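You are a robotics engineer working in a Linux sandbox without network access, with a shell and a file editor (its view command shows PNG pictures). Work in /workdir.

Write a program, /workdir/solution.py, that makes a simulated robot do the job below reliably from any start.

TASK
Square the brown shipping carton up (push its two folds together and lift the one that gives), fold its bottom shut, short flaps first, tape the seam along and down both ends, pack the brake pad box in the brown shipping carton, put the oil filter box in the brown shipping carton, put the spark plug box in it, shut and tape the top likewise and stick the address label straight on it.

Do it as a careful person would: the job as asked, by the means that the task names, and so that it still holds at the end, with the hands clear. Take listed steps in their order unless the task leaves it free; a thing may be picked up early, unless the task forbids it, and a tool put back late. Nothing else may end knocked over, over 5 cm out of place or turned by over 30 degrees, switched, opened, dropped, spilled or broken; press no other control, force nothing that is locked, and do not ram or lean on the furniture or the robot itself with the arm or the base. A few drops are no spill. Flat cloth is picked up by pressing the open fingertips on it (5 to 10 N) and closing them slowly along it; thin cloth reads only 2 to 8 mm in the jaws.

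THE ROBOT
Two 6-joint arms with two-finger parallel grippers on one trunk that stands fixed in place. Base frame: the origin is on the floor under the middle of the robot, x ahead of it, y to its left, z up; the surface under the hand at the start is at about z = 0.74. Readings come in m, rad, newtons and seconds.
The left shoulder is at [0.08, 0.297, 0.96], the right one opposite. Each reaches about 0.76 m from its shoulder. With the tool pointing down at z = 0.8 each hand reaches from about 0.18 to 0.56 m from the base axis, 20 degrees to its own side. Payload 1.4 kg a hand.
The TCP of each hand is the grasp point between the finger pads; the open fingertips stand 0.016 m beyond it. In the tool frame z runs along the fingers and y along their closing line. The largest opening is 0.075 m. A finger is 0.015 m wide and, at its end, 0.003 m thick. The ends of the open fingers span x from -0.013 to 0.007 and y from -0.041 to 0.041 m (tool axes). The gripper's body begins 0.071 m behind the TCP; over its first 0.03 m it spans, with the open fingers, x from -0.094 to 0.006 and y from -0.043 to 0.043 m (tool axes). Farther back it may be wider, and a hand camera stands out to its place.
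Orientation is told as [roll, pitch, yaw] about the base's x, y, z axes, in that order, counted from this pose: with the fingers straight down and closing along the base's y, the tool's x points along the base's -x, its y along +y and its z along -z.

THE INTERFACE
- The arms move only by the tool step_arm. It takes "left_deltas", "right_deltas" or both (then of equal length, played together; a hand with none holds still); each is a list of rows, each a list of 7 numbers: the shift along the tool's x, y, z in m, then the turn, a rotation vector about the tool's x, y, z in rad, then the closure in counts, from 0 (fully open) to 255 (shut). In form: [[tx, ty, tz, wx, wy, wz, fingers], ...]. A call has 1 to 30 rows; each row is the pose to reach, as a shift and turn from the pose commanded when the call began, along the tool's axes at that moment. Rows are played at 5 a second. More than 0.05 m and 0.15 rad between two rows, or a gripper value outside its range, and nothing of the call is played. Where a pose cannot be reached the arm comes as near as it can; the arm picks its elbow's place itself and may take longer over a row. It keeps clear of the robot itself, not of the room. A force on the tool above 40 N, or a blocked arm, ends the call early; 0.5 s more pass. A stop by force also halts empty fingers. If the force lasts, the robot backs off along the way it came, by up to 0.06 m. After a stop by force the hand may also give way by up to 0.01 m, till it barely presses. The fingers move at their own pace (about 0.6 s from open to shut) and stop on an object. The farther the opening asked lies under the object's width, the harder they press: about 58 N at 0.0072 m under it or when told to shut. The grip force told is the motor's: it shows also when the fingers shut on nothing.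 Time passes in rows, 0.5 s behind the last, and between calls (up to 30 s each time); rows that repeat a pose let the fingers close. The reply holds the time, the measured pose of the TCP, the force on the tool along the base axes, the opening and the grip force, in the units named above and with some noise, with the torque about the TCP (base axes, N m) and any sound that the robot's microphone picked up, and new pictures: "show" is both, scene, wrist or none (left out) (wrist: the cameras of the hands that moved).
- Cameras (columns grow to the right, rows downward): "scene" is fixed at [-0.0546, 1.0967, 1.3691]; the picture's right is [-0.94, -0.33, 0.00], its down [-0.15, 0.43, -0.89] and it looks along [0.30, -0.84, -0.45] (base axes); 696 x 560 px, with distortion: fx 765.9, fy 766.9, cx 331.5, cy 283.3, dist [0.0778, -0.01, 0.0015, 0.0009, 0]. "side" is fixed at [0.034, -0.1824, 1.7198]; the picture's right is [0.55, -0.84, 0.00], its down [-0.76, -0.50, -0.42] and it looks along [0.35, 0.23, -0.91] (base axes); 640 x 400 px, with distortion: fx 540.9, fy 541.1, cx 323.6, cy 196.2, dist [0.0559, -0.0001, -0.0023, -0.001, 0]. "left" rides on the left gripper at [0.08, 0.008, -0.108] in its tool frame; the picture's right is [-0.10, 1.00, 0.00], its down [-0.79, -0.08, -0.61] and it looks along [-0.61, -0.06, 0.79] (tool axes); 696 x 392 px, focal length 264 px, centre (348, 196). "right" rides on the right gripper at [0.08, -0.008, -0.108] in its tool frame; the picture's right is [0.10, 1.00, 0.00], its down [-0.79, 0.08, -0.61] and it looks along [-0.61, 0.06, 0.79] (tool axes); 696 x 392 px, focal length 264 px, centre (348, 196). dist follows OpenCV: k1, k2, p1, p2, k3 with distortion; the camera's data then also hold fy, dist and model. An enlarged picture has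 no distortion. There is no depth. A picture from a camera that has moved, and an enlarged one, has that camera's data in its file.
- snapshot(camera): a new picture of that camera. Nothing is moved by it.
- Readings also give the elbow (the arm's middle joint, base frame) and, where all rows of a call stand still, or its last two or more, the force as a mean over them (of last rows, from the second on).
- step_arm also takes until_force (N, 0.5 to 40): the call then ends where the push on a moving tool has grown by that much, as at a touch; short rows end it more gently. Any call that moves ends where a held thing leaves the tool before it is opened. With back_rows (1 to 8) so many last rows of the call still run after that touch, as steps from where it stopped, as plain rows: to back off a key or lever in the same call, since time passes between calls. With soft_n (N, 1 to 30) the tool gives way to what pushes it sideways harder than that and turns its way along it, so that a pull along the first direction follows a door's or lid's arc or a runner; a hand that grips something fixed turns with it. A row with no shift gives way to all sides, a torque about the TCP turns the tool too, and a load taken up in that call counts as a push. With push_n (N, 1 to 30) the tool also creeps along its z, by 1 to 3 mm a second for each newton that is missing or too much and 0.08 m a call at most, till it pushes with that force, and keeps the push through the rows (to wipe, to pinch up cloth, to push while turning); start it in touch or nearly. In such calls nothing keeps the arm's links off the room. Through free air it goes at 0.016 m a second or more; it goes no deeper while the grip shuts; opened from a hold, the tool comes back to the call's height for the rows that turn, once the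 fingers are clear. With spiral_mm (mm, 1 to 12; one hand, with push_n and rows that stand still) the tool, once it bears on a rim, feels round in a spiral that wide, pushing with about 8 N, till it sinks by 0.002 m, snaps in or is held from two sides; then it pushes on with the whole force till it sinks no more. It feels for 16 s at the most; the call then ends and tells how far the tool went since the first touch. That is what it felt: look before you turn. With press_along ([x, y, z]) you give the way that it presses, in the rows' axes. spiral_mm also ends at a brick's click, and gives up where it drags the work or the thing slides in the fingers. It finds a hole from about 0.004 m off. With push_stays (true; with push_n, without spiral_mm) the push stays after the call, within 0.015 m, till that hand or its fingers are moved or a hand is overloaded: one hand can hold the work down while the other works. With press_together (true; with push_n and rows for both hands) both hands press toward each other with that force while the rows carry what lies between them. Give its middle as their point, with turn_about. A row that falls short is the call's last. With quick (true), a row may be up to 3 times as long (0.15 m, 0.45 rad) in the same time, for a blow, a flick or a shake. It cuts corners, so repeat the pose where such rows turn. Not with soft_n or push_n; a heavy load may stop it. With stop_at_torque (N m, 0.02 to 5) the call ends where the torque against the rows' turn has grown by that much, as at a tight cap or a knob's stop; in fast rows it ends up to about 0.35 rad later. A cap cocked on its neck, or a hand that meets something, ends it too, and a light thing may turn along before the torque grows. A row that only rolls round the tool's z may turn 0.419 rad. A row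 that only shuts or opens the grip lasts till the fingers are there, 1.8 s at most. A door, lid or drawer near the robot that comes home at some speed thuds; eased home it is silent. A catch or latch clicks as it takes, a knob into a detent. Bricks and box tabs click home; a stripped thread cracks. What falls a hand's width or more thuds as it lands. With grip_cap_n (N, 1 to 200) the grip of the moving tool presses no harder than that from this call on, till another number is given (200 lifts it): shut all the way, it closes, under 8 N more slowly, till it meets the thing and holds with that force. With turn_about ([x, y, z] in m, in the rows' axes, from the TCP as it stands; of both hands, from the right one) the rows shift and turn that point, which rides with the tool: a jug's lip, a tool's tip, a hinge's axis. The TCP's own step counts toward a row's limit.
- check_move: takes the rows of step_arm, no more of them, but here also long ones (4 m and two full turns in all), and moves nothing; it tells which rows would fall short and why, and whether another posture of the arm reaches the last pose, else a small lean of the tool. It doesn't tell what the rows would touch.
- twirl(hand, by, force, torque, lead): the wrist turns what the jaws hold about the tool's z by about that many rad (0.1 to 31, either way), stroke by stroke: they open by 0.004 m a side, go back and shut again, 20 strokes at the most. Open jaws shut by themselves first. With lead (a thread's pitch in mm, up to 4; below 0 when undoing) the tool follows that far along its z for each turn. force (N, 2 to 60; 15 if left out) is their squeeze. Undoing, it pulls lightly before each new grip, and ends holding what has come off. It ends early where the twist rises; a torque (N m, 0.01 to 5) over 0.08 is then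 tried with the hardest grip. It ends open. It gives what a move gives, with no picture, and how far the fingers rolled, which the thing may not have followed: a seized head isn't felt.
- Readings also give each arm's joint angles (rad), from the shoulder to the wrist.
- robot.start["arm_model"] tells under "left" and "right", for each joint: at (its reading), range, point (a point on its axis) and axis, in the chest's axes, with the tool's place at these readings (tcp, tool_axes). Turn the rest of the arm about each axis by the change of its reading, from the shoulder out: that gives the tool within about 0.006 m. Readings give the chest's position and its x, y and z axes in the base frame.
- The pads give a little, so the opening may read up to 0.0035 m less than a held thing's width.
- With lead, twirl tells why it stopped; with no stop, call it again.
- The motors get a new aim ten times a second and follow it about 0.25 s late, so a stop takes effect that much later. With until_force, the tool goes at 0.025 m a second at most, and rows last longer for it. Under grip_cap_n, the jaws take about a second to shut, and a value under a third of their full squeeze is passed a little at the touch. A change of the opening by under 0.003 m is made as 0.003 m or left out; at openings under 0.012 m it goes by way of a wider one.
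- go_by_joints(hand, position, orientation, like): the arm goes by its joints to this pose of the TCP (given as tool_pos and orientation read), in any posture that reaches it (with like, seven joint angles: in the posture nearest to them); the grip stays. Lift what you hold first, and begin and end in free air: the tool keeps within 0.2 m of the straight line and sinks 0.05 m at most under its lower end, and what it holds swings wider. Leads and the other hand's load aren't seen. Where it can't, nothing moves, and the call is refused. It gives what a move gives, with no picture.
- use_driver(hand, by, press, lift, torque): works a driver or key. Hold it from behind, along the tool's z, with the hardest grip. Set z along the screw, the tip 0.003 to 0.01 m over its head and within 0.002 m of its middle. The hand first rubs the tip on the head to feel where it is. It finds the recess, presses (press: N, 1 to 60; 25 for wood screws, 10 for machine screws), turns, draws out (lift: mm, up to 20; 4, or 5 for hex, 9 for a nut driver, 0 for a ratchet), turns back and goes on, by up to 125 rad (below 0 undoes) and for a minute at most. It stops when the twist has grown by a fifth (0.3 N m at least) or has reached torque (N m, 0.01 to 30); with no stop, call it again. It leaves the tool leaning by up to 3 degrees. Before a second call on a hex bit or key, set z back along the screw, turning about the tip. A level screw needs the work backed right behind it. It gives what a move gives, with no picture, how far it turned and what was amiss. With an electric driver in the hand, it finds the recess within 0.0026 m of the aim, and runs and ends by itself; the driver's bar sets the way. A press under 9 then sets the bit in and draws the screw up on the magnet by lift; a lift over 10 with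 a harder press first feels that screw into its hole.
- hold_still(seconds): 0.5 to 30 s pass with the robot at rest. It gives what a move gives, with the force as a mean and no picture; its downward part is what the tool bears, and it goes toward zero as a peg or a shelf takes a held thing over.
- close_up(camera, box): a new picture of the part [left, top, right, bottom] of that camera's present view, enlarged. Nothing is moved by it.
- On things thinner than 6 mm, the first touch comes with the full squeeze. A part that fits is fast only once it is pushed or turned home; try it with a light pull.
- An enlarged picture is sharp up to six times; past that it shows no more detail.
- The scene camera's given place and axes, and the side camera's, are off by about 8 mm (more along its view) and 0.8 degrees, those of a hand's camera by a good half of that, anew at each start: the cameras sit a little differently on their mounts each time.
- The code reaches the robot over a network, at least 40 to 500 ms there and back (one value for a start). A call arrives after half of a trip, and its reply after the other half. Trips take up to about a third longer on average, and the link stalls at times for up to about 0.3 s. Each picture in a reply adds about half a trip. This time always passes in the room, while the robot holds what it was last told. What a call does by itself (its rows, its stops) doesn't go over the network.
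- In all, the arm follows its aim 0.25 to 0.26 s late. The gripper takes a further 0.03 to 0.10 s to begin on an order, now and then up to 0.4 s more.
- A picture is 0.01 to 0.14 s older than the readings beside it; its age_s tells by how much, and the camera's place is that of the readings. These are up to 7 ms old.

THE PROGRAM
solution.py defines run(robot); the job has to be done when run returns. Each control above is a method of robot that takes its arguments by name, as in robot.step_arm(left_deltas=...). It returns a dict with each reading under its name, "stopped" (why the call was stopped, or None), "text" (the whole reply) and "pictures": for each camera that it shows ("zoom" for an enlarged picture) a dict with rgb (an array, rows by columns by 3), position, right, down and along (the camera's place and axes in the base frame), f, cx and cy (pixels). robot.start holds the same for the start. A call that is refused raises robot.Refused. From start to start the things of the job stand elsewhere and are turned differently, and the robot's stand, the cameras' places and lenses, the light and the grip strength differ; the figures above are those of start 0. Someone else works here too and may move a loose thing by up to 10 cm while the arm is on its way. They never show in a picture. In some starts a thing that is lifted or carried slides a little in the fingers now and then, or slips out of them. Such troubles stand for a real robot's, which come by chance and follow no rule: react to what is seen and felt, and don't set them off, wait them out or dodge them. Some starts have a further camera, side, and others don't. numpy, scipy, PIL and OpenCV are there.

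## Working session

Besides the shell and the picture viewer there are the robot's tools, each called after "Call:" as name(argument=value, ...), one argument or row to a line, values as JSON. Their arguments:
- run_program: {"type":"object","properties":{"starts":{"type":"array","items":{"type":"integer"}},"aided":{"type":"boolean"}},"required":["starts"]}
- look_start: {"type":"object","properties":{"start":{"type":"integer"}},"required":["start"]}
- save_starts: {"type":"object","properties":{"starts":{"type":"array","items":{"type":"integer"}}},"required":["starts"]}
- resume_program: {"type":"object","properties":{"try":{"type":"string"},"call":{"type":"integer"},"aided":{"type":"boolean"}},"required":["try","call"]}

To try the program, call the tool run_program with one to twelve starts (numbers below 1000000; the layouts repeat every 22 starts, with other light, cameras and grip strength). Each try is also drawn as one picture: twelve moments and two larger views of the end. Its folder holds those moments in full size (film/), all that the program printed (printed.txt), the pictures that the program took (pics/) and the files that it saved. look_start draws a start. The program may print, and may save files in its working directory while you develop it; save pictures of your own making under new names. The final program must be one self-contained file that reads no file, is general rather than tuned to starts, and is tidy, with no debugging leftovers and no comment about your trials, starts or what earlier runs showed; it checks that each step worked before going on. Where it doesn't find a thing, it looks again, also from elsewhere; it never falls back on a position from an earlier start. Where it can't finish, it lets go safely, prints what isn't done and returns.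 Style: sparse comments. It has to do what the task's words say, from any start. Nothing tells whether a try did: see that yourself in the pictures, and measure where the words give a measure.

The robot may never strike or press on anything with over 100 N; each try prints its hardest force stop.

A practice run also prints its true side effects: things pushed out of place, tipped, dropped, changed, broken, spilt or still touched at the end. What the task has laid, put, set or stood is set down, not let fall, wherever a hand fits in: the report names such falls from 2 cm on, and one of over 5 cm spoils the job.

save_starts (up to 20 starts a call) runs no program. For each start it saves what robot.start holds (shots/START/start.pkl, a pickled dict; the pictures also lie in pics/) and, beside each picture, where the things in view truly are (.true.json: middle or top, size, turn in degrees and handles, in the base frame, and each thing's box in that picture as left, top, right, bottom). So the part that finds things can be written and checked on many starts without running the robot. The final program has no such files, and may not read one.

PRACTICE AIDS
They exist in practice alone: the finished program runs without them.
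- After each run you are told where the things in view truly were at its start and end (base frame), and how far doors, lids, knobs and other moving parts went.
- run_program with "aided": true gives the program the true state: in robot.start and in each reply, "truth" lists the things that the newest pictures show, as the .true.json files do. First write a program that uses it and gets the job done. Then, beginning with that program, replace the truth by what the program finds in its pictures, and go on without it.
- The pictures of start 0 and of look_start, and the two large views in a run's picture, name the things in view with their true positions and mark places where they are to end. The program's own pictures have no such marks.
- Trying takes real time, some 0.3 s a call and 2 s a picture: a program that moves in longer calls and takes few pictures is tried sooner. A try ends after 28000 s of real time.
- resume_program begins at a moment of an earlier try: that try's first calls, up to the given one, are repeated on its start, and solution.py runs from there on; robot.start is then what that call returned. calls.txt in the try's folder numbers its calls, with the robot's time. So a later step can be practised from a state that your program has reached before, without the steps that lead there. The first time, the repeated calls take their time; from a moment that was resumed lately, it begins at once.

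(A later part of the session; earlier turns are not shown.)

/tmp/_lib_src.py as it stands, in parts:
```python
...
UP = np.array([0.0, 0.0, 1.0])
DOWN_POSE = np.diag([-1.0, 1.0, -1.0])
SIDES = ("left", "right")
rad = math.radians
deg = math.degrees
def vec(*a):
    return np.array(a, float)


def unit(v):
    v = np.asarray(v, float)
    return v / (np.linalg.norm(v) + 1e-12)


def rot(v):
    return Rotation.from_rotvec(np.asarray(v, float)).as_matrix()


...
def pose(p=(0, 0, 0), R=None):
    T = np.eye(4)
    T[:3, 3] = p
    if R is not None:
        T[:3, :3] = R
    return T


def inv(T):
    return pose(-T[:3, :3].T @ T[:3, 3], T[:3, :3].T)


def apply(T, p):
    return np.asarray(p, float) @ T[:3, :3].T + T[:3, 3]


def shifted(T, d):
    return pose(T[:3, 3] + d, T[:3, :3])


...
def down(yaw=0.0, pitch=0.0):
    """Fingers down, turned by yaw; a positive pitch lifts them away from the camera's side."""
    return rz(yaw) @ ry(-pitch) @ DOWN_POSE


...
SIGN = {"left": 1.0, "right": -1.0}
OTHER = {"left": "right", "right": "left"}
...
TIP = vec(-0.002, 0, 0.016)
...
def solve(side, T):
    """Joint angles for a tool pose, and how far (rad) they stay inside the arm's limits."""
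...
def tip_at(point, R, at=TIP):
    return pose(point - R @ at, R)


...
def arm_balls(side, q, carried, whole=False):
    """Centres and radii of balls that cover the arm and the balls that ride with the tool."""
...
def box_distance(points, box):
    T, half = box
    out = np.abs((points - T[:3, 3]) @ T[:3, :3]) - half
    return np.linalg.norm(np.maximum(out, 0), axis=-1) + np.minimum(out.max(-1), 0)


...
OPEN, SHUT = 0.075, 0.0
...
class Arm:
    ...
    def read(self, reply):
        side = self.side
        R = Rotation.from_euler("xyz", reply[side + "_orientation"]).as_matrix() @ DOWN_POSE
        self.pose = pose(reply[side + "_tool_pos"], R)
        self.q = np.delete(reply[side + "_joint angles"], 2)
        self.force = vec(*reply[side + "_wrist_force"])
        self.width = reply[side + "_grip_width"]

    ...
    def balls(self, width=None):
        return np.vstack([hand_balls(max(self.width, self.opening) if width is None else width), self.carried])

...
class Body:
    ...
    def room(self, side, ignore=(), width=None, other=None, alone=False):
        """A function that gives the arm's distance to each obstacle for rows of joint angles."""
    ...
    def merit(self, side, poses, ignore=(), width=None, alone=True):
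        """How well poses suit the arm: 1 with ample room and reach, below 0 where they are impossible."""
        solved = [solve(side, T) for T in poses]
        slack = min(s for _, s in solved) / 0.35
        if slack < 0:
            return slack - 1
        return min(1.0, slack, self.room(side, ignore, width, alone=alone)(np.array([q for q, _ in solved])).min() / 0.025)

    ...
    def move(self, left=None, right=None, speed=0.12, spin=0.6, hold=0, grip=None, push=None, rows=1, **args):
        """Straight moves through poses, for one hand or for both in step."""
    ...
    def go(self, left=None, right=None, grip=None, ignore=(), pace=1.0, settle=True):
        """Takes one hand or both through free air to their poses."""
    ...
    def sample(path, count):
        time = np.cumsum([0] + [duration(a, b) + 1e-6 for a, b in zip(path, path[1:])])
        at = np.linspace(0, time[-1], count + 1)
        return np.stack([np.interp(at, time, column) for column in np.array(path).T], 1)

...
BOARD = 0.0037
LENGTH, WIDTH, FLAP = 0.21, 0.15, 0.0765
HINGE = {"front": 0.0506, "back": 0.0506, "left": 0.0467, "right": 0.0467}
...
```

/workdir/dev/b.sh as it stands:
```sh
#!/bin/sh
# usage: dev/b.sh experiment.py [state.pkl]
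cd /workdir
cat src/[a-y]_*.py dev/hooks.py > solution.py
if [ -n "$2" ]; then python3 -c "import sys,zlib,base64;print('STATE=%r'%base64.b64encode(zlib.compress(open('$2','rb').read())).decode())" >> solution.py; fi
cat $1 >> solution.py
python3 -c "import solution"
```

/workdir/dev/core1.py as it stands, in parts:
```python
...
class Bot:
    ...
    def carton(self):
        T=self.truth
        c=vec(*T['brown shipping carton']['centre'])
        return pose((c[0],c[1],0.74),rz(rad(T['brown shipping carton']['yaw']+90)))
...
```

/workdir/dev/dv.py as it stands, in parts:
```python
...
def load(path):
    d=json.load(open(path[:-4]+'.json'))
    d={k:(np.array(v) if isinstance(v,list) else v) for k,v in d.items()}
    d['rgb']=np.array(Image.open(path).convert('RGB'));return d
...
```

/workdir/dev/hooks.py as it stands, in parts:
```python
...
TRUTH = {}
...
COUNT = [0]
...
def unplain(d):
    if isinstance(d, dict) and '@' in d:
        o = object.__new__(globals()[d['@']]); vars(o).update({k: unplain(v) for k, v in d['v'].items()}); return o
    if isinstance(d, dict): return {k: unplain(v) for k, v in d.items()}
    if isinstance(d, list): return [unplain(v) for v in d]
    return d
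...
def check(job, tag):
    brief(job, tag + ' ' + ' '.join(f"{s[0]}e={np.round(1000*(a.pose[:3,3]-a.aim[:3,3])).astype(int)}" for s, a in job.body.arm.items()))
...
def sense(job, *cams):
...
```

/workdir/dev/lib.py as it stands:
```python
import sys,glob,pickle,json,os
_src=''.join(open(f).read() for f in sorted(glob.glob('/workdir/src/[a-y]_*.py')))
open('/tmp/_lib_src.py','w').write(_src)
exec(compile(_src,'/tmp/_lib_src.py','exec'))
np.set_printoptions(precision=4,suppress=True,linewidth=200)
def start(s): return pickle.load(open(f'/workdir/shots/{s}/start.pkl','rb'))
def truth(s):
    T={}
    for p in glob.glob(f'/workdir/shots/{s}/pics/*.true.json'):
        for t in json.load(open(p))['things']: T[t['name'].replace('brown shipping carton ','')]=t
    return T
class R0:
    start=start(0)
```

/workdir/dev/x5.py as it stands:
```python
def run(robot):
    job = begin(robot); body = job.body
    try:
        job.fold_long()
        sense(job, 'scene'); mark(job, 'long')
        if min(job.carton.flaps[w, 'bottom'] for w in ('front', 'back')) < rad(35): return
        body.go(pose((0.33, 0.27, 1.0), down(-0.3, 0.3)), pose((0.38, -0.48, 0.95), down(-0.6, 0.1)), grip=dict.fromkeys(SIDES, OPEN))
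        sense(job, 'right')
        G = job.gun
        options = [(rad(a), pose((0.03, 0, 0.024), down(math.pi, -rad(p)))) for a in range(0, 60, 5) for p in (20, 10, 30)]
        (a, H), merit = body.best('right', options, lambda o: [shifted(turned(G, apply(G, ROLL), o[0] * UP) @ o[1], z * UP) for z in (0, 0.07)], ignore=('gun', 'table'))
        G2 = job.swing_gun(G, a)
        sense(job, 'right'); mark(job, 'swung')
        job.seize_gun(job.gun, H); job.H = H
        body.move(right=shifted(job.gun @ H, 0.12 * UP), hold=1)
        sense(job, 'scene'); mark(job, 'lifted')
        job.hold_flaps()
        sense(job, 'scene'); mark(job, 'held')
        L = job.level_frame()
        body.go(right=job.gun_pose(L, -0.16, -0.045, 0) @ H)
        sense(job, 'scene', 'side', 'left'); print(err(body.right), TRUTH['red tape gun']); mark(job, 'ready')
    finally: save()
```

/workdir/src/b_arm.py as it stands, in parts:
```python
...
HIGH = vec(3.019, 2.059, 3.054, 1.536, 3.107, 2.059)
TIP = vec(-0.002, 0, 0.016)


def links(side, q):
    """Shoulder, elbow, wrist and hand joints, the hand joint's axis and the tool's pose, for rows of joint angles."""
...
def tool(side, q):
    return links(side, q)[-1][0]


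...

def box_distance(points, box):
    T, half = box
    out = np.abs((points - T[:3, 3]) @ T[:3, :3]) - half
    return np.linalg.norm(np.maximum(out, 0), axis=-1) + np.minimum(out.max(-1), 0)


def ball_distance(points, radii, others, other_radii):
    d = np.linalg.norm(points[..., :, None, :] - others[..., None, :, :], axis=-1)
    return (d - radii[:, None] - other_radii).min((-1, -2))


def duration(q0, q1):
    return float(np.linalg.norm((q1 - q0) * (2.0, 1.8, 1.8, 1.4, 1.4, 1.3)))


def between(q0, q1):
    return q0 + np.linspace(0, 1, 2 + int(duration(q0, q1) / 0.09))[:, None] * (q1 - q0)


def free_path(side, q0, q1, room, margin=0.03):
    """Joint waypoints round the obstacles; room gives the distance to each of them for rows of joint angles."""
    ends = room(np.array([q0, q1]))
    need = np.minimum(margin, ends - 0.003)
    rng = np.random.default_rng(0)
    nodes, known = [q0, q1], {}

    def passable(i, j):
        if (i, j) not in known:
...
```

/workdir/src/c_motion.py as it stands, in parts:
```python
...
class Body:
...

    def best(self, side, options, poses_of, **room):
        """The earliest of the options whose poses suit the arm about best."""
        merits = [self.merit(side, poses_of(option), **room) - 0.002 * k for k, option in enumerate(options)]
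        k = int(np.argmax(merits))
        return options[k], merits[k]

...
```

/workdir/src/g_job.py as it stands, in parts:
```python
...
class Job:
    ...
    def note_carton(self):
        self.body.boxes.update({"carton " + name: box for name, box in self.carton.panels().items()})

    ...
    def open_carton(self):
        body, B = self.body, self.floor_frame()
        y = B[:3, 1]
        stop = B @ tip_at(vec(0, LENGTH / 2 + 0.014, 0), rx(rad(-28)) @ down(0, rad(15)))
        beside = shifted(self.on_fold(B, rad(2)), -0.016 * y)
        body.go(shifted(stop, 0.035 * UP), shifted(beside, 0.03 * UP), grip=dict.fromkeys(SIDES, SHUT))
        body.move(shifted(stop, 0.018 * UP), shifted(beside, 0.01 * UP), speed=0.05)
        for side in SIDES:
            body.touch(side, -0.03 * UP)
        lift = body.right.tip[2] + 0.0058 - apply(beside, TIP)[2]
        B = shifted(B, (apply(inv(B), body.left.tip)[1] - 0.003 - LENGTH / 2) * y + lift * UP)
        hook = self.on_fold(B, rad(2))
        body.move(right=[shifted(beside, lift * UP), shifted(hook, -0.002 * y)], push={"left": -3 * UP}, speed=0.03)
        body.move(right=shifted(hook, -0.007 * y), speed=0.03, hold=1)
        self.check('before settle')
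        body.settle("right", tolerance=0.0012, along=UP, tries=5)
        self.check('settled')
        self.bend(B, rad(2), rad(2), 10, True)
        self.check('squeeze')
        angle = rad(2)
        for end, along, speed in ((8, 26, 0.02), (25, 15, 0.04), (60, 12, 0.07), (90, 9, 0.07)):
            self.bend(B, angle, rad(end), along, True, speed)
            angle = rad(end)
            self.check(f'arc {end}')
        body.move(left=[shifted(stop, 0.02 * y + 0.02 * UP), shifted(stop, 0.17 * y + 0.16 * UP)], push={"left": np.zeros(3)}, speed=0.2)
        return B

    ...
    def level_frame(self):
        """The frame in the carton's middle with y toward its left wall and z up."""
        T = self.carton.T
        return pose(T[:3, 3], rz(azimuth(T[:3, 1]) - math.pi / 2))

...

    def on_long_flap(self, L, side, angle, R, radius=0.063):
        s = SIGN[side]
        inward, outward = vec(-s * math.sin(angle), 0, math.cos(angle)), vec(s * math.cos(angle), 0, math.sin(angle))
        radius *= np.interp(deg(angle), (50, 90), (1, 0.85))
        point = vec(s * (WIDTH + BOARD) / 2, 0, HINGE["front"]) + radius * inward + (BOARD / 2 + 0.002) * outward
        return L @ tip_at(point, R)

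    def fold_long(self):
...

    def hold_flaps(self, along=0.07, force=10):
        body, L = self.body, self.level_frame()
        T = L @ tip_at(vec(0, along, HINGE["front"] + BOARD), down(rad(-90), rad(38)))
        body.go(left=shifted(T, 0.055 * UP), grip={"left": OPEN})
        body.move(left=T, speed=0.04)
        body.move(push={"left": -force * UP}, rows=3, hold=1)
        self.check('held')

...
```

```bash
cd /workdir
python3 - <<'E'
s=open('src/g_job.py').read()
a=s.index('    def on_long_flap'); b=s.index('    def hold_flaps')
new='''    def fold_flap(self, side, long, wait):
        """One hand folds the upright flap on its side while the other bears against the opposite wall."""
        body, L, mate = self.body, self.level_frame(), OTHER[side]
        out = SIGN[side] * (vec(1, 0, 0) if long else vec(0, 1, 0))
        half = ((WIDTH if long else LENGTH) + BOARD) / 2
        hinge = half * out + HINGE["front" if long else "left"] * UP
        facing = lambda a: out * math.cos(a) + UP * math.sin(a)

        def on_flap(a, R, off=0.0):
            radius = np.interp(deg(a), (50, 90), (0.063, 0.053))
            return L @ tip_at(hinge + radius * facing(a + math.pi / 2) + (0.004 + off) * facing(a), R)

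        def on_wall(R, off=0.0):
            return L @ tip_at(0.034 * UP - (half + 0.004 + off) * out, R)

        def leaning(away):
            return [rot(rad(lean) * np.cross(UP, away)) @ down(rad(yaw), rad(pitch))
                    for yaw in (0, -90, -110, -130) for lean in (20, 0, 35) for pitch in (15, 40, 55)]
        arc = np.radians([0, 45, 90])
        R = max(leaning(out), key=lambda R: round(min(body.merit(side, [on_flap(0, R, 0.02)], width=0), 0.7,
                                                      body.merit(side, [on_flap(a, R) for a in arc], ("carton",), 0)), 1))
        Rb = max(leaning(-out), key=lambda R: round(min(body.merit(mate, [on_wall(R, 0.02)], width=0), 0.7), 1))
        print(side, R[:, 2], body.merit(side, [on_flap(0, R, 0.02)], width=0), Rb[:, 2], body.merit(mate, [on_wall(Rb, 0.02)], width=0))
        body.go(**{side: on_flap(0, R, 0.022), mate: on_wall(Rb, 0.022)}, grip=dict.fromkeys(SIDES, SHUT))
        body.move(**{side: on_flap(0, R), mate: on_wall(Rb)}, speed=0.05)
        angle, force = 0.0, 7.0 if long else 5.0
        for _ in range(12):
            aim = min(math.pi / 2, angle + rad(20))
            push = -force * L[:3, :3] @ facing(max(aim, rad(25)))
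            body.move(**{side: on_flap(aim, R)}, push={side: push, mate: -push * (1, 1, 0)}, speed=0.06, hold=1, rows=2)
            give = (apply(inv(L), body.arm[mate].tip) @ out + half + 0.004) * out
            tip = apply(inv(L), body.arm[side].tip) - give - hinge
            angle = math.atan2(-tip @ out, tip[2]) + 0.004 / np.linalg.norm(tip)
            force = np.clip(force + 10 * (aim - angle - 0.03), 3, 14)
            self.check(f'fold {deg(angle):.0f} f={force:.1f} r={np.linalg.norm(tip):.3f} give={give @ out:.3f}')
            if angle > rad(80):
                break
        body.move(**{side: on_flap(math.pi / 2, R, -0.003)}, push={side: -(force + 1) * UP, mate: np.zeros(3)}, hold=5 * wait)
        self.check('pressed')
        body.move(**{side: [on_flap(rad(a), R, 0.004) for a in (65, 45, 25)], mate: [on_wall(Rb, 0.022)]}, push={side: np.zeros(3)})
        self.check('back')

'''
s=s[:a]+new+s[b:]
open('src/g_job.py','w').write(s)
s=open('dev/x5.py').read()
s=s.replace("        job.fold_long()\n","        for side in SIDES:\n            job.fold_flap(side, True, 3); sense(job, 'scene')\n")
open('dev/x5.py','w').write(s)
E
sh dev/b.sh dev/x5.py runs/021_start13/state_yawed.pkl
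```

```text
(no output)
```

Call:
resume_program(
  try="runs/021_start13",
  call=84,
  aided=true,
)

```text
start 13: the program crashed; ended at 177 s after 0 calls; force stops 0; side effects: none; picture: runs/027_start13/film.png
truly, at the start (base frame, m): brown shipping carton middle [0.36, -0.004, 0.742], turned -79.0 degrees; brake pad box middle [0.609, 0.14, 0.754], turned 154.0 degrees; brown shipping carton inside top [0.316, -0.013, 0.818], turned -79.0 degrees; oil filter box middle [0.461, 0.182, 0.761], turned 164.0 degrees; spark plug box middle [0.383, 0.281, 0.752], turned 52.0 degrees; address label middle [0.421, -0.406, 0.815], turned -84.0 degrees; brown shipping carton back bottom flap middle [0.3, -0.168, 0.751], turned to 0.0 degrees (shut 90.0, open 0.0); brown shipping carton back wall middle [0.387, -0.152, 0.751], turned to 178.0 degrees (shut 90.0, open 0.0); brown shipping carton right bottom flap middle [0.31, -0.197, 0.744], turned to -0.0 degrees (shut 90.0, open 0.0); brown shipping carton right wall middle [0.393, -0.181, 0.744], turned to 2.0 degrees (shut 90.0, open 0.0); brown shipping carton front bottom flap middle [0.272, -0.021, 0.742], turned to 0.0 degrees (shut 90.0, open 0.0); brown shipping carton left bottom flap middle [0.271, 0.009, 0.748], turned to 0.0 degrees (shut 90.0, open 0.0); brown shipping carton left wall middle [0.354, 0.025, 0.748], turned to 2.0 degrees (shut 90.0, open 0.0); brown shipping carton back top flap middle [0.475, -0.135, 0.751], turned to 0.0 degrees (shut 90.0, open 0.0); brown shipping carton left top flap middle [0.437, 0.041, 0.748], turned to 0.0 degrees (shut 90.0, open 0.0); brown shipping carton right top flap middle [0.477, -0.165, 0.744], turned to -0.0 degrees (shut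 90.0, open 0.0)
truly, at the end (base frame, m): brown shipping carton middle [0.371, -0.027, 0.866], turned -65.0 degrees; brake pad box middle [0.609, 0.14, 0.754], turned 154.0 degrees; oil filter box middle [0.487, 0.278, 0.761], turned 163.0 degrees; spark plug box middle [0.383, 0.281, 0.752], turned 52.0 degrees; address label middle [0.421, -0.406, 0.815], turned -84.0 degrees; brown shipping carton left wall middle [0.397, 0.1, 0.866], turned to 87.4 degrees (shut 90.0, open 0.0); brown shipping carton right wall middle [0.487, -0.094, 0.866], turned to 87.4 degrees (shut 90.0, open 0.0); brown shipping carton right bottom flap middle [0.472, -0.059, 0.911], turned to 93.7 degrees (shut 90.0, open 0.0); brown shipping carton left bottom flap middle [0.412, 0.064, 0.912], turned to 92.4 degrees (shut 90.0, open 0.0); brown shipping carton left top flap middle [0.397, 0.1, 0.782], turned to 0.0 degrees (shut 90.0, open 0.0); brown shipping carton right top flap middle [0.487, -0.094, 0.782], turned to -0.0 degrees (shut 90.0, open 0.0); brown shipping carton back wall middle [0.513, 0.032, 0.866], turned to 92.6 degrees (shut 90.0, open 0.0); brown shipping carton front top flap middle [0.371, -0.027, 0.778], turned to 0.0 degrees (shut 90.0, open 0.0); brown shipping carton front bottom flap middle [0.371, -0.027, 0.955], turned to 0.0 degrees (shut 90.0, open 0.0); brown shipping carton back bottom flap middle [0.513, 0.032, 0.955], turned to 0.0 degrees (shut 90.0, open 0.0); brown shipping carton back top flap middle [0.512, 0.032, 0.778], turned to 1.5 degrees (shut 90.0, open 0.0)
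truly, parts that move: brown shipping carton back bottom flap turns from 90 (shut) to 0 (open) degrees: 0 at the start, 0 to 0 on the way, 0 at the end; brown shipping carton back wall turns from 90 (shut) to 0 (open) degrees: 178 at the start, 92.6 to 178 on the way, 92.6 at the end; brown shipping carton right bottom flap turns from 90 (shut) to 0 (open) degrees: -0 at the start, -0 to 93.7 on the way, 93.7 at the end; brown shipping carton right wall turns from 90 (shut) to 0 (open) degrees: 2 at the start, 2 to 87.4 on the way, 87.4 at the end; brown shipping carton front bottom flap turns from 90 (shut) to 0 (open) degrees: 0 at the start, 0 to 0 on the way, 0 at the end; brown shipping carton left bottom flap turns from 90 (shut) to 0 (open) degrees: 0 at the start, 0 to 92.4 on the way, 92.4 at the end; brown shipping carton left wall turns from 90 (shut) to 0 (open) degrees: 2 at the start, 2 to 87.4 on the way, 87.4 at the end; brown shipping carton back top flap turns from 90 (shut) to 0 (open) degrees: 0 at the start, 0 to 1.5 on the way, 1.5 at the end
left [-0.2802 -0.7698 -0.5736] 0.6585964074959889 [ 0.866  0.    -0.5  ] 0.6796678941527176
Traceback (most recent call last):
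  File "solution.py", line 966, in run
    job.fold_flap(side, True, 3); sense(job, 'scene')
    ~~~~~~~~~~~~~^^^^^^^^^^^^^^^
  File "solution.py", line 710, in fold_flap
    body.go(**{side: on_flap(0, R, 0.022), mate: on_wall(Rb, 0.022)}, grip=dict.fromkeys(SIDES, SHUT))
    ~~~~~~~^^^^^^^^^^^^^^^^^^^^^^^^^^^^^^^^^^^^^^^^^^^^^^^^^^^^^^^^^^^^^^^^^^^^^^^^^^^^^^^^^^^^^^^^^^^
  File "solution.py", line 465, in go
    if all(self.follow(part, pace) for part in self.plan(goals, ignore)):
                                               ~~~~~~~~~^^^^^^^^^^^^^^^
  File "solution.py", line 484, in plan
    raise Failed("no free path for the arms")
<run_path>.Failed: no free path for the arms
```

```bash
cd /workdir; cat > dev/fake.py <<'E'
"""Offline stand-in: arms follow their aims exactly."""
from lib import *
import lib, time
exec(open('/workdir/dev/hooks.py').read())
CLOCK=[0.0]
def fake_call(self, name, **kw):
    COUNT[0]+=1
    n=max([len(kw.get(s+'_deltas',[])) for s in SIDES]); CLOCK[0]+=n/5+0.8
    for a in self.arm.values():
        a.pose=a.aim.copy(); a.q=a.aim_q.copy(); a.width=max(a.opening,0.022 if 'grip_cap_n' in kw else 0)
        if solve(a.side,a.aim)[1]<0: print('  !! unreachable',a.side,a.aim[:3,3],round(solve(a.side,a.aim)[1],2))
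    return {'stopped':None}
Body.call=fake_call
def fake_touch(self, side, way, force=7):
    self.move(**{side: shifted(self.arm[side].aim, 0.55*way)}); return True
Body.touch=fake_touch
Job.check=lambda job,tag:None
def resume(path):
    d=pickle.load(open(path,'rb')); job=unplain(d['job']); b=job.body; b.left,b.right=b.arm['left'],b.arm['right']; TRUTH.update(d['truth']); return job
E
cat > dev/t1.py <<'E'
from fake import *
job=resume('/workdir/runs/021_start13/state_yawed.pkl'); b=job.body
_fp=free_path
def fp(side,q0,q1,room,margin=0.03):
    t=time.time(); p=_fp(side,q0,q1,room,margin); e=room(np.array([q0,q1])); names=list(b.boxes)+['mate']
    print(side,None if p is None else len(p),round(time.time()-t,1),[(names[k.argmin()],k.min().round(3)) for k in e]); return p
lib.free_path=fp
for s in SIDES: job.fold_flap(s,True,3)
E
cd dev; python3 t1.py 2>&1 | tail -12
```

```text
  File "/workdir/dev/t1.py", line 8, in <module>
    for s in SIDES: job.fold_flap(s,True,3)
                    ~~~~~~~~~~~~~^^^^^^^^^^
  File "/tmp/_lib_src.py", line 710, in fold_flap
    body.go(**{side: on_flap(0, R, 0.022), mate: on_wall(Rb, 0.022)}, grip=dict.fromkeys(SIDES, SHUT))
    ~~~~~~~^^^^^^^^^^^^^^^^^^^^^^^^^^^^^^^^^^^^^^^^^^^^^^^^^^^^^^^^^^^^^^^^^^^^^^^^^^^^^^^^^^^^^^^^^^^
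  File "/tmp/_lib_src.py", line 465, in go
    if all(self.follow(part, pace) for part in self.plan(goals, ignore)):
                                               ~~~~~~~~~^^^^^^^^^^^^^^^
  File "/tmp/_lib_src.py", line 484, in plan
    raise Failed("no free path for the arms")
lib.Failed: no free path for the arms
```

```bash
cd /workdir/dev; python3 t1.py 2>&1 | head -8
```

```text
left [-0.2802 -0.7698 -0.5736] 0.6585964074959889 [ 0.866  0.    -0.5  ] 0.6796678941527176
left 4 0.8 [('carton left', np.float64(0.021)), ('carton back bottom', np.float64(0.018))]
right None 7.1 [('carton right', np.float64(0.025)), ('platform', np.float64(0.015))]
right None 7.2 [('carton right', np.float64(0.025)), ('platform', np.float64(0.015))]
left 4 0.8 [('carton left', np.float64(0.021)), ('carton back bottom', np.float64(0.018))]
Traceback (most recent call last):
  File "/workdir/dev/t1.py", line 8, in <module>
    for s in SIDES: job.fold_flap(s,True,3)
```

```bash
cd /workdir; python3 - <<'E'
s=open('src/b_arm.py').read()
a=s.index('def free_path')
s=s[:a]+'''def free_path(side, q0, q1, room):
    """Joint waypoints round the obstacles; room gives the distance to each of them for rows of joint angles."""
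    ends = room(np.array([q0, q1])) - 0.003
    rng = np.random.default_rng(0)
    nodes, known = [q0, q1], {}

    def clearance(i, j):
        if (i, j) not in known:
            Q = between(nodes[i], nodes[j])
            distances = room(Q)
            allowed = np.minimum(*(end + 0.02 * np.abs(Q - q).sum(1)[:, None] for end, q in zip(ends, (q0, q1))))
            known[i, j] = known[j, i] = np.where(distances > allowed, 1, distances).min()
        return known[i, j]

    fresh = [shifted(T, UP * rise - T[:3, 2] * back) for T in (tool(side, q0), tool(side, q1))
             for rise, back in ((0.06, 0), (0.13, 0), (0, 0.06), (0.05, 0.05), (0.1, 0.1))]
    for margin in (0.03, 0.03, 0.022, 0.016, 0.012, 0.009, 0.006):
        if clearance(0, 1) > margin:
            return [q0, q1]
        fresh = np.array([q for q, slack in (solve(side, T) for T in fresh) if slack > 0.08]).reshape(-1, 6)
        if len(fresh):
            nodes += list(fresh[room(fresh).min(1) > margin / 2][:25])
        cost = np.linalg.norm((np.array(nodes)[:, None] - nodes) * SLOWNESS, axis=2) + 0.3
        for edge, distance in known.items():
            cost[edge] *= distance > margin
        for _ in range(60):
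            before = dijkstra(cost, indices=1, return_predecessors=True)[1]
            if before[0] < 0:
                break
            path = [0]
            while path[-1] != 1:
                path.append(before[path[-1]])
            blocked = next((edge for edge in itertools.pairwise(path) if clearance(*edge) <= margin), None)
            if blocked is None:
                return [nodes[i] for i in path]
            cost[blocked] = cost[blocked[::-1]] = 0
        fresh = []
        for t in rng.choice([0, 0, 0.3, 0.5, 0.7, 1, 1], 60):
            T = tool(side, q0 + t * (q1 - q0))
            size = rng.uniform(0.15, 1)
            shift = rng.normal(0, 0.06, 3) + rng.uniform(0, 0.2) * UP - rng.uniform(0, 0.12) * T[:3, 2]
            fresh.append(pose(T[:3, 3] + size * shift, rot(size * rng.normal(0, 0.2, 3)) @ T[:3, :3]))
    return None
'''
s=s.replace('''    return float(np.linalg.norm((q1 - q0) * (2.0, 1.8, 1.8, 1.4, 1.4, 1.3)))''','''    return float(np.linalg.norm((q1 - q0) * SLOWNESS))''')
s=s.replace('TIP = vec(-0.002, 0, 0.016)\n','SLOWNESS = vec(2.0, 1.8, 1.8, 1.4, 1.4, 1.3)\nTIP = vec(-0.002, 0, 0.016)\n')
open('src/b_arm.py','w').write(s)
s=open('src/g_job.py').read()
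a=s.index('        R = max(leaning(out)'); b=s.index('        body.go(**{side: on_flap(0, R, 0.022)')
s=s[:a]+'''        R, m = body.best(side, leaning(out), lambda R: [on_flap(a, R, 0.028) for a in arc[:1]], width=0,
                         also=lambda R: body.merit(side, [on_flap(a, R) for a in arc], ("carton",), 0))
        Rb, mb = body.best(mate, leaning(-out), lambda R: [on_wall(R, 0.028)], width=0,
                           also=lambda R: body.merit(mate, [on_wall(R)], ("carton",), 0))
        print(side, R[:, 2], m, Rb[:, 2], mb)
'''+s[b:]
open('src/g_job.py','w').write(s)
s=open('src/c_motion.py').read()
s=s.replace('''    def best(self, side, options, poses_of, **room):''','''    def best(self, side, options, poses_of, also=lambda option: 1, **room):''')
s=s.replace('''[self.merit(side, poses_of(option), **room) - 0.002 * k for k, option in enumerate(options)]''','''[min(self.merit(side, poses_of(option), **room), also(option)) - 0.002 * k for k, option in enumerate(options)]''')
open('src/c_motion.py','w').write(s)
E
cd dev; sed -i 's/def fp(side,q0,q1,room,margin=0.03)/def fp(side,q0,q1,room)/; s/_fp(side,q0,q1,room,margin)/_fp(side,q0,q1,room)/' t1.py; cat >> t1.py <<'E'
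E
sed -i "s/^for s in SIDES: job.fold_flap(s,True,3)/for s,w in zip(SIDES,('back','front')): job.fold_flap(s,True,3); job.carton.flaps[w,'bottom']=rad(50); job.note_carton()/" t1.py;  python3 t1.py 2>&1 | head -12
```

```text
left [-0.1962 -0.8192 -0.539 ] 0.9039112424071127 [ 0.766   0.     -0.6428] 0.988
left 4 0.3 [('carton left', np.float64(0.021)), ('carton back bottom', np.float64(0.017))]
right 3 4.0 [('carton right', np.float64(0.025)), ('carton front', np.float64(0.021))]
right [ 0.5736  0.     -0.8192] 1.0 [-0.2802 -0.7698 -0.5736] 0.9325700952496265
left 3 0.1 [('carton back bottom', np.float64(0.026)), ('carton back', np.float64(0.018))]
right 3 0.0 [('carton front', np.float64(0.021)), ('carton front bottom', np.float64(0.02))]
```

```bash
cd /workdir; sh dev/b.sh dev/x5.py runs/021_start13/state_yawed.pkl
```

```text
(no output)
```

Call:
resume_program(
  try="runs/021_start13",
  call=84,
  aided=true,
)

```text
start 13: the program ran to its end; ended at 285 s after 64 calls; force stops 0; side effects: order back bottom is still touched; order front bottom is still touched; picture: runs/028_start13/film.png
truly, at the start (base frame, m): brown shipping carton middle [0.36, -0.004, 0.742], turned -79.0 degrees; brake pad box middle [0.609, 0.14, 0.754], turned 154.0 degrees; brown shipping carton inside top [0.316, -0.013, 0.818], turned -79.0 degrees; oil filter box middle [0.461, 0.182, 0.761], turned 164.0 degrees; spark plug box middle [0.383, 0.281, 0.752], turned 52.0 degrees; address label middle [0.421, -0.406, 0.815], turned -84.0 degrees; brown shipping carton back bottom flap middle [0.3, -0.168, 0.751], turned to 0.0 degrees (shut 90.0, open 0.0); brown shipping carton back wall middle [0.387, -0.152, 0.751], turned to 178.0 degrees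 (shut 90.0, open 0.0); brown shipping carton right bottom flap middle [0.31, -0.197, 0.744], turned to -0.0 degrees (shut 90.0, open 0.0); brown shipping carton right wall middle [0.393, -0.181, 0.744], turned to 2.0 degrees (shut 90.0, open 0.0); brown shipping carton front bottom flap middle [0.272, -0.021, 0.742], turned to 0.0 degrees (shut 90.0, open 0.0); brown shipping carton left bottom flap middle [0.271, 0.009, 0.748], turned to 0.0 degrees (shut 90.0, open 0.0); brown shipping carton left wall middle [0.354, 0.025, 0.748], turned to 2.0 degrees (shut 90.0, open 0.0); brown shipping carton back top flap middle [0.475, -0.135, 0.751], turned to 0.0 degrees (shut 90.0, open 0.0); brown shipping carton left top flap middle [0.437, 0.041, 0.748], turned to 0.0 degrees (shut 90.0, open 0.0); brown shipping carton right top flap middle [0.477, -0.165, 0.744], turned to -0.0 degrees (shut 90.0, open 0.0)
truly, at the end (base frame, m): brown shipping carton middle [0.4, 0.004, 0.866], turned -56.0 degrees; brake pad box middle [0.609, 0.14, 0.754], turned 154.0 degrees; brown shipping carton inside top [0.464, 0.046, 0.911], turned -56.0 degrees; oil filter box middle [0.487, 0.278, 0.761], turned 163.0 degrees; spark plug box middle [0.383, 0.281, 0.752], turned 52.0 degrees; address label middle [0.421, -0.406, 0.815], turned -84.0 degrees; brown shipping carton left bottom flap middle [0.426, 0.105, 0.913], turned to 90.0 degrees (shut 90.0, open 0.0); brown shipping carton left wall middle [0.404, 0.136, 0.866], turned to 90.9 degrees (shut 90.0, open 0.0); brown shipping carton back bottom flap middle [0.495, 0.07, 0.923], turned to 81.9 degrees (shut 90.0, open 0.0); brown shipping carton front bottom flap middle [0.432, 0.025, 0.917], turned to 90.3 degrees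 (shut 90.0, open 0.0); brown shipping carton back wall middle [0.527, 0.091, 0.866], turned to 89.1 degrees (shut 90.0, open 0.0); brown shipping carton right bottom flap middle [0.501, -0.01, 0.913], turned to 90.0 degrees (shut 90.0, open 0.0); brown shipping carton left top flap middle [0.404, 0.136, 0.782], turned to 0.0 degrees (shut 90.0, open 0.0); brown shipping carton back top flap middle [0.526, 0.091, 0.778], turned to 1.1 degrees (shut 90.0, open 0.0); brown shipping carton right wall middle [0.523, -0.041, 0.866], turned to 90.9 degrees (shut 90.0, open 0.0); brown shipping carton front top flap middle [0.4, 0.004, 0.778], turned to 0.0 degrees (shut 90.0, open 0.0)
truly, parts that move: brown shipping carton back bottom flap turns from 90 (shut) to 0 (open) degrees: 0 at the start, 0 to 88.7 on the way, 81.9 at the end; brown shipping carton back wall turns from 90 (shut) to 0 (open) degrees: 178 at the start, 89.1 to 178 on the way, 89.1 at the end; brown shipping carton right bottom flap turns from 90 (shut) to 0 (open) degrees: -0 at the start, -0 to 100.1 on the way, 90 at the end; brown shipping carton right wall turns from 90 (shut) to 0 (open) degrees: 2 at the start, 2 to 90.9 on the way, 90.9 at the end; brown shipping carton front bottom flap turns from 90 (shut) to 0 (open) degrees: 0 at the start, 0 to 90.3 on the way, 90.3 at the end; brown shipping carton left bottom flap turns from 90 (shut) to 0 (open) degrees: 0 at the start, 0 to 92.4 on the way, 90 at the end; brown shipping carton left wall turns from 90 (shut) to 0 (open) degrees: 2 at the start, 2 to 90.9 on the way, 90.9 at the end; brown shipping carton back top flap turns from 90 (shut) to 0 (open) degrees: 0 at the start, 0 to 3.7 on the way, 1.1 at the end
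=[12  3  4] FR=[-9 -4  0]
#89 fold 28 f=8.5 r=0.062 give=0.002 le=[11  8  5] re=[1 3 0]: th=87 bb=25 lb=92 rb=94 c=[0.425 0.039 0.866] yaw=25 turn=90 tilt=0 FL=[10  4  5] FR=[-8 -5  0]
#90 fold 61 f=5.9 r=0.076 give=0.006 le=[-13  -5  -5] re=[3 6 3]: th=87 bt=4 bb=68 lb=92 rb=94 c=[0.428 0.04  0.866] yaw=25 turn=90 tilt=-0 FL=[6 1 5] FR=[-6 -4 -1]
#91 fold 91 f=3.8 r=0.090 give=0.017 le=[-21   0 -10] re=[12 12 15]: th=88 bt=3 bb=80 lb=89 rb=91 c=[0.455 0.052 0.866] yaw=29 turn=90 tilt=0 FL=[-2  0  6] FR=[-1  0  2]
#92 pressed le=[-15  -1 -11] re=[ 9 10 11]: th=88 bt=3 bb=89 lb=90 rb=100 c=[0.463 0.051 0.867] yaw=29 turn=90 tilt=0 FL=[-2  0  6] FR=[-2 -1  1]
#93 back le=[ 6 -1  9] re=[1 0 3]: th=87 bb=49 lb=89 rb=94 c=[0.472 0.049 0.866] yaw=30 turn=90 tilt=0 FL=[-6  1 -1] FR=[ 4  1 -2]
right [ 0.5736  0.     -0.8192] 1.0 [-0.2802 -0.7698 -0.5736] 0.9334717017519706
#98 fold 23 f=6.1 r=0.052 give=0.004 le=[-3 -2 -4] re=[ -3  -3 -10]: th=87 fb=15 bb=48 lb=89 rb=92 c=[0.471 0.053 0.867] yaw=30 turn=90 tilt=-0 FL=[12  4 -1] FR=[-12  -7  -1]
#99 fold 46 f=5.4 r=0.047 give=0.002 le=[-2 -1 -4] re=[-10  -5 -13]: th=87 fb=38 bb=48 lb=89 rb=90 c=[0.472 0.053 0.866] yaw=30 turn=90 tilt=0 FL=[11  3 -1] FR=[-11  -8   1]
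#100 fold 65 f=5.2 r=0.046 give=0.001 le=[-1  0 -4] re=[-11  -6  -4]: th=87 fb=58 bb=48 lb=89 rb=90 c=[0.472 0.053 0.866] yaw=30 turn=90 tilt=0 FL=[ 6  1 -1] FR=[-3 -1  9]
#101 fold 86 f=4.8 r=0.045 give=-0.000 le=[ 0  1 -4] re=[-8 -4 -1]: th=87 fb=85 bb=48 lb=90 rb=89 c=[0.472 0.054 0.866] yaw=30 turn=90 tilt=0 FL=[ 4  0 -1] FR=[-2  0 10]
#102 pressed le=[ 2  2 -4] re=[-6 -2  3]: th=87 fb=90 bt=3 bb=48 lb=90 rb=90 c=[0.474 0.055 0.866] yaw=30 turn=90 tilt=-0 FL=[ 7  0 -1] FR=[-2  0 12]
#103 back le=[1 0 1] re=[ 3 -1  4]: th=87 fb=50 bb=48 lb=89 rb=89 c=[0.475 0.054 0.866] yaw=30 turn=90 tilt=0 FL=[-9  0 -1] FR=[5 4 2]
MARK long 105 t 215.2
swing 1.0
width 0.0217
MARK swung 123 t 243.8
width 0.0217
  STOP 134 stopped in row 7 (right hand): the held thing left the tool; the commanded pose is now the
MARK lifted 135 t 264.5
#140 held le=[ 9 -4  9] re=[0 0 0]: th=91 fb=90 bb=82 lb=90 rb=90 c=[0.463 0.047 0.866] yaw=34 turn=90 tilt=0 FL=[ 0  1 15] FR=[0 0 1]
MARK held 141 t 273.6
e=[ 5.   0.1 14.5] dq=[ 0.  -0.2 -1.1 -1.1  0.1 -0.4] F=[-1.7 -0.1  2.1] w=0.0 {'name': 'red tape gun', 'centre': [0.493, -0.638, 0.769], 'size': [0.307, 0.125, 0.058], 'yaw': 35.0, 'tilt': 0, 'foot_top_z': [0.74, 0.798], 'handles': [[0.426, -0.705, 0.769]]}
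MARK ready 148 t 283.6
```

```bash
cd /workdir; cat > dev/lg.py <<'E'
import sys
from lib import *
L=pickle.load(open(sys.argv[1]+'/log.pkl','rb')); a,b=int(sys.argv[2]),int(sys.argv[3]); what=sys.argv[4:] or ['left','right']
for l in L:
    if a<=l['n']<=b:
        r=l['r']; o=f"{l['n']} {l['name'][:4]} t={r.get('clock')} n={max(len(l['kw'].get(s+'_deltas',[])) for s in SIDES)}"
        for s in SIDES:
            if s in what and s+'_tool_pos' in r:
                R=Rotation.from_euler("xyz", r[s+"_orientation"]).as_matrix()@DOWN_POSE; T=pose(r[s+'_tool_pos'],R)
                o+=f" | {s[0]} tip={apply(T,TIP).round(3)} e={np.round(1000*(T[:3,3]-l['aim'][s][:3,3])).astype(int)} F={np.round(r[s+'_wrist_force']).astype(int)} w={r[s+'_grip_width']}"
        for t in r.get('truth') or []:
            if any(w in t['name'] for w in what if w not in SIDES) and 'flap' not in t['name'] and 'wall' not in t['name'] and 'inside' not in t['name']: o+=f" | {t['name'][:9]} {t['centre']} y{t['yaw']} t{t.get('tilt')} {t.get('handles','')}"
        print(o, (r.get('stopped') or '')[:60])
E
cd dev; python3 lg.py ../runs/028_start13 85 88 left right carton;  python3 lg.py ../runs/028_start13 119 135 right gun; cd ..; ls runs/028_start13/film
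```

```text
85 step t=184.9 n=17 | l tip=[0.53  0.047 0.968] e=[ -5   1 -12] F=[ 5 -1  0] w=0.0 | r tip=[ 0.345 -0.039  0.896] e=[-4  1 -4] F=[3 3 0] w=0.0 | brown shi [0.339, 0.059, 0.866] y-85.0 t90  
86 step t=186.0 n=2 | l tip=[0.536 0.045 0.982] e=[ 1 -1  2] F=[ 5 -1 -1] w=0.0 | r tip=[ 0.348 -0.041  0.901] e=[0 0 1] F=[ 2  4 -1] w=0.0 | brown shi [0.34, 0.058, 0.866] y-84.0 t90  
87 step t=187.3 n=3 | l tip=[0.516 0.038 0.979] e=[ 1  2 -1] F=[ 8 -1  1] w=0.0 | r tip=[ 0.368 -0.03   0.899] e=[-1  1 -2] F=[-4 -2  0] w=0.0 | brown shi [0.352, 0.025, 0.866] y-72.0 t90  
88 step t=188.7 n=3 | l tip=[0.498 0.031 0.977] e=[ 2  4 -1] F=[12  3  4] w=0.0 | r tip=[ 0.37  -0.028  0.901] e=[1 3 1] F=[-9 -4  0] w=0.0 | brown shi [0.354, 0.01, 0.866] y-65.0 t90  
119 step t=238.1 n=4 | r tip=[ 0.461 -0.631  0.759] e=[4 1 6] F=[ 0  2 -2] w=0.0217 | red tape  [0.494, -0.588, 0.77] y31.0 t1 [[0.424, -0.652, 0.772]] 
120 step t=239.2 n=2 | r tip=[ 0.46  -0.631  0.756] e=[3 1 4] F=[-2  3  3] w=0.0217 | red tape  [0.494, -0.589, 0.769] y31.0 t1 [[0.424, -0.652, 0.769]] 
121 step t=242.3 n=5 | r tip=[ 0.461 -0.63   0.757] e=[4 1 5] F=[0 0 0] w=0.0597 | red tape  [0.494, -0.589, 0.769] y31.0 t0 [[0.424, -0.652, 0.769]] 
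122 step t=243.8 n=4 | r tip=[ 0.463 -0.632  0.824] e=[ 6 -1  3] F=[ 0  0 -2] w=0.0597 | red tape  [0.494, -0.589, 0.769] y31.0 t0 [[0.424, -0.652, 0.769]] 
123 snap t=None n=0 | red tape  [0.494, -0.589, 0.769] y31.0 t0 [[0.424, -0.652, 0.769]] 
124 step t=250.5 n=27 | r tip=[ 0.455 -0.632  0.81 ] e=[2 3 1] F=[ 2 -1  2] w=0.0597 | red tape  [0.494, -0.589, 0.769] y31.0 t0 [[0.424, -0.652, 0.769]] 
125 step t=251.6 n=2 | r tip=[ 0.449 -0.633  0.805] e=[-3  1 -4] F=[-5  8  0] w=0.0597 | red tape  [0.494, -0.589, 0.769] y31.0 t0 [[0.424, -0.652, 0.769]] 
126 step t=252.7 n=2 | r tip=[ 0.452 -0.637  0.806] e=[-1 -2 -2] F=[-4  5  0] w=0.0597 | red tape  [0.494, -0.589, 0.769] y31.0 t0 [[0.424, -0.652, 0.769]] 
127 step t=253.8 n=2 | r tip=[ 0.45  -0.634  0.803] e=[-3  0 -5] F=[ 5 -7 -1] w=0.0597 | red tape  [0.494, -0.589, 0.769] y31.0 t0 [[0.424, -0.652, 0.769]] 
128 step t=255.3 n=4 | r tip=[ 0.45  -0.635  0.758] e=[-3  0  1] F=[0 0 3] w=0.0597 | red tape  [0.494, -0.589, 0.769] y31.0 t0 [[0.424, -0.652, 0.769]] 
129 step t=256.4 n=2 | r tip=[ 0.452 -0.632  0.751] e=[-1  2 -5] F=[-5  6  2] w=0.0597 | red tape  [0.494, -0.589, 0.769] y31.0 t0 [[0.424, -0.652, 0.769]] 
130 step t=257.6 n=2 | r tip=[ 0.452 -0.633  0.752] e=[-1  2 -5] F=[-4  6  1] w=0.0597 | red tape  [0.494, -0.589, 0.769] y31.0 t0 [[0.424, -0.652, 0.769]] 
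131 step t=258.7 n=2 | r tip=[ 0.454 -0.635  0.756] e=[ 1 -1  0] F=[-5  6  1] w=0.0597 | red tape  [0.494, -0.589, 0.769] y31.0 t0 [[0.424, -0.652, 0.769]] 
132 step t=259.6 n=1 | r tip=[ 0.455 -0.637  0.751] e=[ 2 -2  3] F=[-1  2  2] w=0.0597 | red tape  [0.494, -0.589, 0.769] y31.0 t0 [[0.424, -0.652, 0.769]] 
133 step t=261.7 n=5 | r tip=[ 0.455 -0.637  0.751] e=[ 2 -2  3] F=[-2  1  4] w=0.0217 | red tape  [0.498, -0.593, 0.769] y30.0 t0 [[0.425, -0.655, 0.769]] 
134 step t=264.5 n=7 | r tip=[ 0.464 -0.634  0.89 ] e=[11  1 21] F=[0 1 0] w=0.0 | red tape  [0.493, -0.638, 0.769] y35.0 t0 [[0.426, -0.705, 0.769]] stopped in row 7 (right hand): the held thing left the tool;
135 snap t=None n=0 | red tape  [0.493, -0.638, 0.769] y35.0 t0 [[0.426, -0.705, 0.769]] 
00_176s.png
01_176s.png
02_197s.png
03_199s.png
04_210s.png
05_215s.png
06_227s.png
07_242s.png
08_255s.png
09_265s.png
10_284s.png
11_285s.png
```

```bash
cd /workdir/dev; cat > t1.py <<'E'
from fake import *
job=resume('/workdir/runs/021_start13/state_yawed.pkl'); b=job.body
_fp=free_path
def fp(side,q0,q1,room):
    t=time.time(); p=_fp(side,q0,q1,room); names=list(b.boxes)+['mate']
    print(side,None if p is None else len(p),round(time.time()-t,1))
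    if p:
        Q=Body.sample(p,16); e=room(Q)
        for q,k in zip(Q,e):
            P,r=arm_balls(side,q,b.arm[side].balls()); n=names[k.argmin()]
            i=(box_distance(P[0],b.boxes[n])-r).argmin() if n!='mate' else -1
            print('   ',apply(tool(side,q),TIP).round(3),n,k.min().round(3),i,len(r))
    return p
lib.free_path=fp
for s,w in zip(SIDES[:1],('back','front')): job.fold_flap(s,True,3); job.carton.flaps[w,'bottom']=rad(50); job.note_carton()
E
python3 t1.py
```

```text
left [-0.1962 -0.8192 -0.539 ] 0.9039112424071127 [ 0.766   0.     -0.6428] 0.988
left 4 0.3
    [0.383 0.123 0.866] carton left 0.021 21 73
    [0.373 0.126 0.897] carton left 0.028 21 73
    [0.358 0.133 0.926] platform 0.041 60 73
    [0.35  0.134 0.95 ] carton left 0.057 21 73
    [0.367 0.12  0.968] carton front bottom 0.053 27 73
    [0.385 0.108 0.985] carton front bottom 0.052 27 73
    [0.404 0.096 0.999] carton front bottom 0.062 27 73
    [0.422 0.085 1.011] carton back bottom 0.055 0 73
    [0.441 0.075 1.021] carton back bottom 0.049 0 73
    [0.459 0.067 1.029] carton back bottom 0.044 1 73
    [0.476 0.06  1.035] carton back bottom 0.041 1 73
    [0.493 0.055 1.04 ] carton back bottom 0.041 1 73
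    [0.508 0.051 1.042] carton back bottom 0.042 1 73
    [0.522 0.048 1.042] carton back bottom 0.044 1 73
    [0.533 0.046 1.04 ] carton back bottom 0.047 21 73
    [0.538 0.045 1.013] carton back bottom 0.026 21 73
    [0.535 0.046 0.98 ] carton back bottom 0.017 25 73
right 3 4.2
    [ 0.497 -0.123  0.866] carton right 0.025 0 73
    [ 0.487 -0.133  0.881] carton right 0.03 0 73
    [ 0.474 -0.143  0.894] carton right 0.035 0 73
    [ 0.458 -0.154  0.907] carton right 0.039 0 73
    [ 0.441 -0.165  0.919] carton right 0.043 1 73
    [ 0.421 -0.177  0.929] carton right 0.052 0 73
    [ 0.415 -0.165  0.923] carton right 0.039 0 73
    [ 0.411 -0.151  0.915] carton front 0.024 0 73
    [ 0.406 -0.137  0.909] carton front 0.012 0 73
    [ 0.401 -0.124  0.905] carton front 0.007 20 73
    [ 0.396 -0.111  0.901] carton front 0.007 20 73
    [ 0.39  -0.099  0.898] carton front 0.007 20 73
    [ 0.383 -0.086  0.897] carton front bottom 0.007 33 73
    [ 0.375 -0.074  0.896] carton front bottom 0.009 33 73
    [ 0.367 -0.062  0.897] carton front 0.013 20 73
    [ 0.358 -0.051  0.898] carton front 0.016 20 73
    [ 0.349 -0.041  0.9  ] carton front 0.021 20 73
```

```bash
cd /workdir; python3 - <<'E'
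s=open('src/b_arm.py').read()
a=s.index('def free_path')
s=s[:a]+'''def free_path(side, q0, q1, room):
    """Joint waypoints round the obstacles; room gives the distance to each of them for rows of joint angles."""
    ends = room(np.array([q0, q1]))
    rng = np.random.default_rng(0)

    def clearance(a, b):
        Q = between(a, b)
        distances = room(Q)
        excused = np.minimum(*(end - 0.004 + 0.025 * np.abs(Q - q).sum(1)[:, None] ** 2 for end, q in zip(ends, (q0, q1))))
        return np.where(distances > excused, 1, distances).min()

    def roomy(poses, margin):
        Q = np.array([q for q, slack in (solve(side, T) for T in poses) if slack > 0.06]).reshape(-1, 6)
        return list(Q[room(Q).min(1) > margin]) if len(Q) else []

    ways = [unit(way) for way in itertools.product((0, -1, 1), (0, -1, 1), (1, 0)) if any(way)]
    for margin in (0.035, 0.027, 0.018, 0.01):
        if clearance(q0, q1) > margin:
            return [q0, q1]
        nodes, edges = [q0, q1], {(0, 1): False}
        for k, T in enumerate((tool(side, q0), tool(side, q1))):
            near = roomy([shifted(T, reach * way) for reach in (0.05, 0.1, 0.16) for way in ways], margin + 0.005)
            for q in itertools.islice((q for q in near[::-1] if clearance(nodes[k], q) > margin), 8):
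                edges[k, len(nodes)] = True
                nodes.append(q)
        for _ in range(3):
            cost = np.linalg.norm((np.array(nodes)[:, None] - nodes) * SLOWNESS, axis=2) + 0.3
            for k in np.flatnonzero(ends.min(1) < margin):
                cost[k] = cost[:, k] = [cost[k, j] * edges.get((k, j), False) for j in range(len(nodes))]
            for edge, free in edges.items():
                cost[edge] = cost[edge[::-1]] = cost[edge] * free
            for _ in range(70):
                before = dijkstra(cost, indices=1, return_predecessors=True)[1]
                if before[0] < 0:
                    break
                path = [0]
                while path[-1] != 1:
                    path.append(before[path[-1]])
                for edge in map(tuple, map(sorted, itertools.pairwise(path))):
                    if edge not in edges:
                        edges[edge] = clearance(nodes[edge[0]], nodes[edge[1]]) > margin
                    if not edges[edge]:
                        cost[edge] = cost[edge[::-1]] = 0
                        break
                else:
                    return [nodes[i] for i in path]
            middles = links(side, q0 + rng.uniform(0, 1, (50, 1)) * (q1 - q0))[-1]
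            nodes += roomy([pose(T[:3, 3] + rng.normal((0, 0.04 * SIGN[side], 0.1), 0.07), rot(rng.normal(0, 0.15, 3)) @ T[:3, :3])
                            for T in middles], margin + 0.02)[:10]
    return None
'''
a=s.index('def ball_distance'); b=s.index('def duration')
s=s[:a]+'''def ball_distance(points, radii, others, other_radii):
    square = (points ** 2).sum(-1)[..., None] + (others ** 2).sum(-1)[..., None, :] - 2 * points @ others.swapaxes(-1, -2)
    return (np.sqrt(np.abs(square)) - radii[:, None] - other_radii).min((-1, -2))


'''+s[b:]
a=s.index('def box_distance'); b=s.index('def ball_distance')
s=s[:a]+'''def box_distance(points, box):
    T, half = box
    out = np.abs(T[:3, :3].T @ (points - T[:3, 3]).reshape(-1, 3).T) - half[:, None]
    return (np.sqrt((np.maximum(out, 0) ** 2).sum(0)) + np.minimum(out.max(0), 0)).reshape(points.shape[:-1])


'''+s[b:]
open('src/b_arm.py','w').write(s)
E
cd dev; python3 t1.py | tail -19
```

```text
    [0.535 0.046 0.98 ] carton back bottom 0.017 25 73
right 4 0.1
    [ 0.497 -0.123  0.866] carton right 0.025 0 73
    [ 0.482 -0.149  0.887] carton right 0.043 0 73
    [ 0.463 -0.172  0.908] carton right 0.057 0 73
    [ 0.442 -0.192  0.928] carton right 0.07 1 73
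    [ 0.418 -0.208  0.949] carton front bottom 0.085 0 73
    [ 0.401 -0.207  0.954] carton front bottom 0.085 0 73
    [ 0.393 -0.191  0.947] carton front bottom 0.07 0 73
    [ 0.386 -0.178  0.942] carton front bottom 0.06 0 73
    [ 0.379 -0.166  0.94 ] carton front bottom 0.052 0 73
    [ 0.374 -0.155  0.941] carton front bottom 0.048 20 73
    [ 0.368 -0.144  0.944] carton front bottom 0.046 20 73
    [ 0.363 -0.134  0.95 ] carton front bottom 0.046 20 73
    [ 0.357 -0.124  0.958] carton front bottom 0.048 20 73
    [ 0.351 -0.114  0.968] carton front bottom 0.05 20 73
    [ 0.352 -0.093  0.954] carton front bottom 0.04 0 73
    [ 0.353 -0.066  0.928] carton front bottom 0.028 0 73
    [ 0.349 -0.041  0.9  ] carton front 0.021 20 73
```

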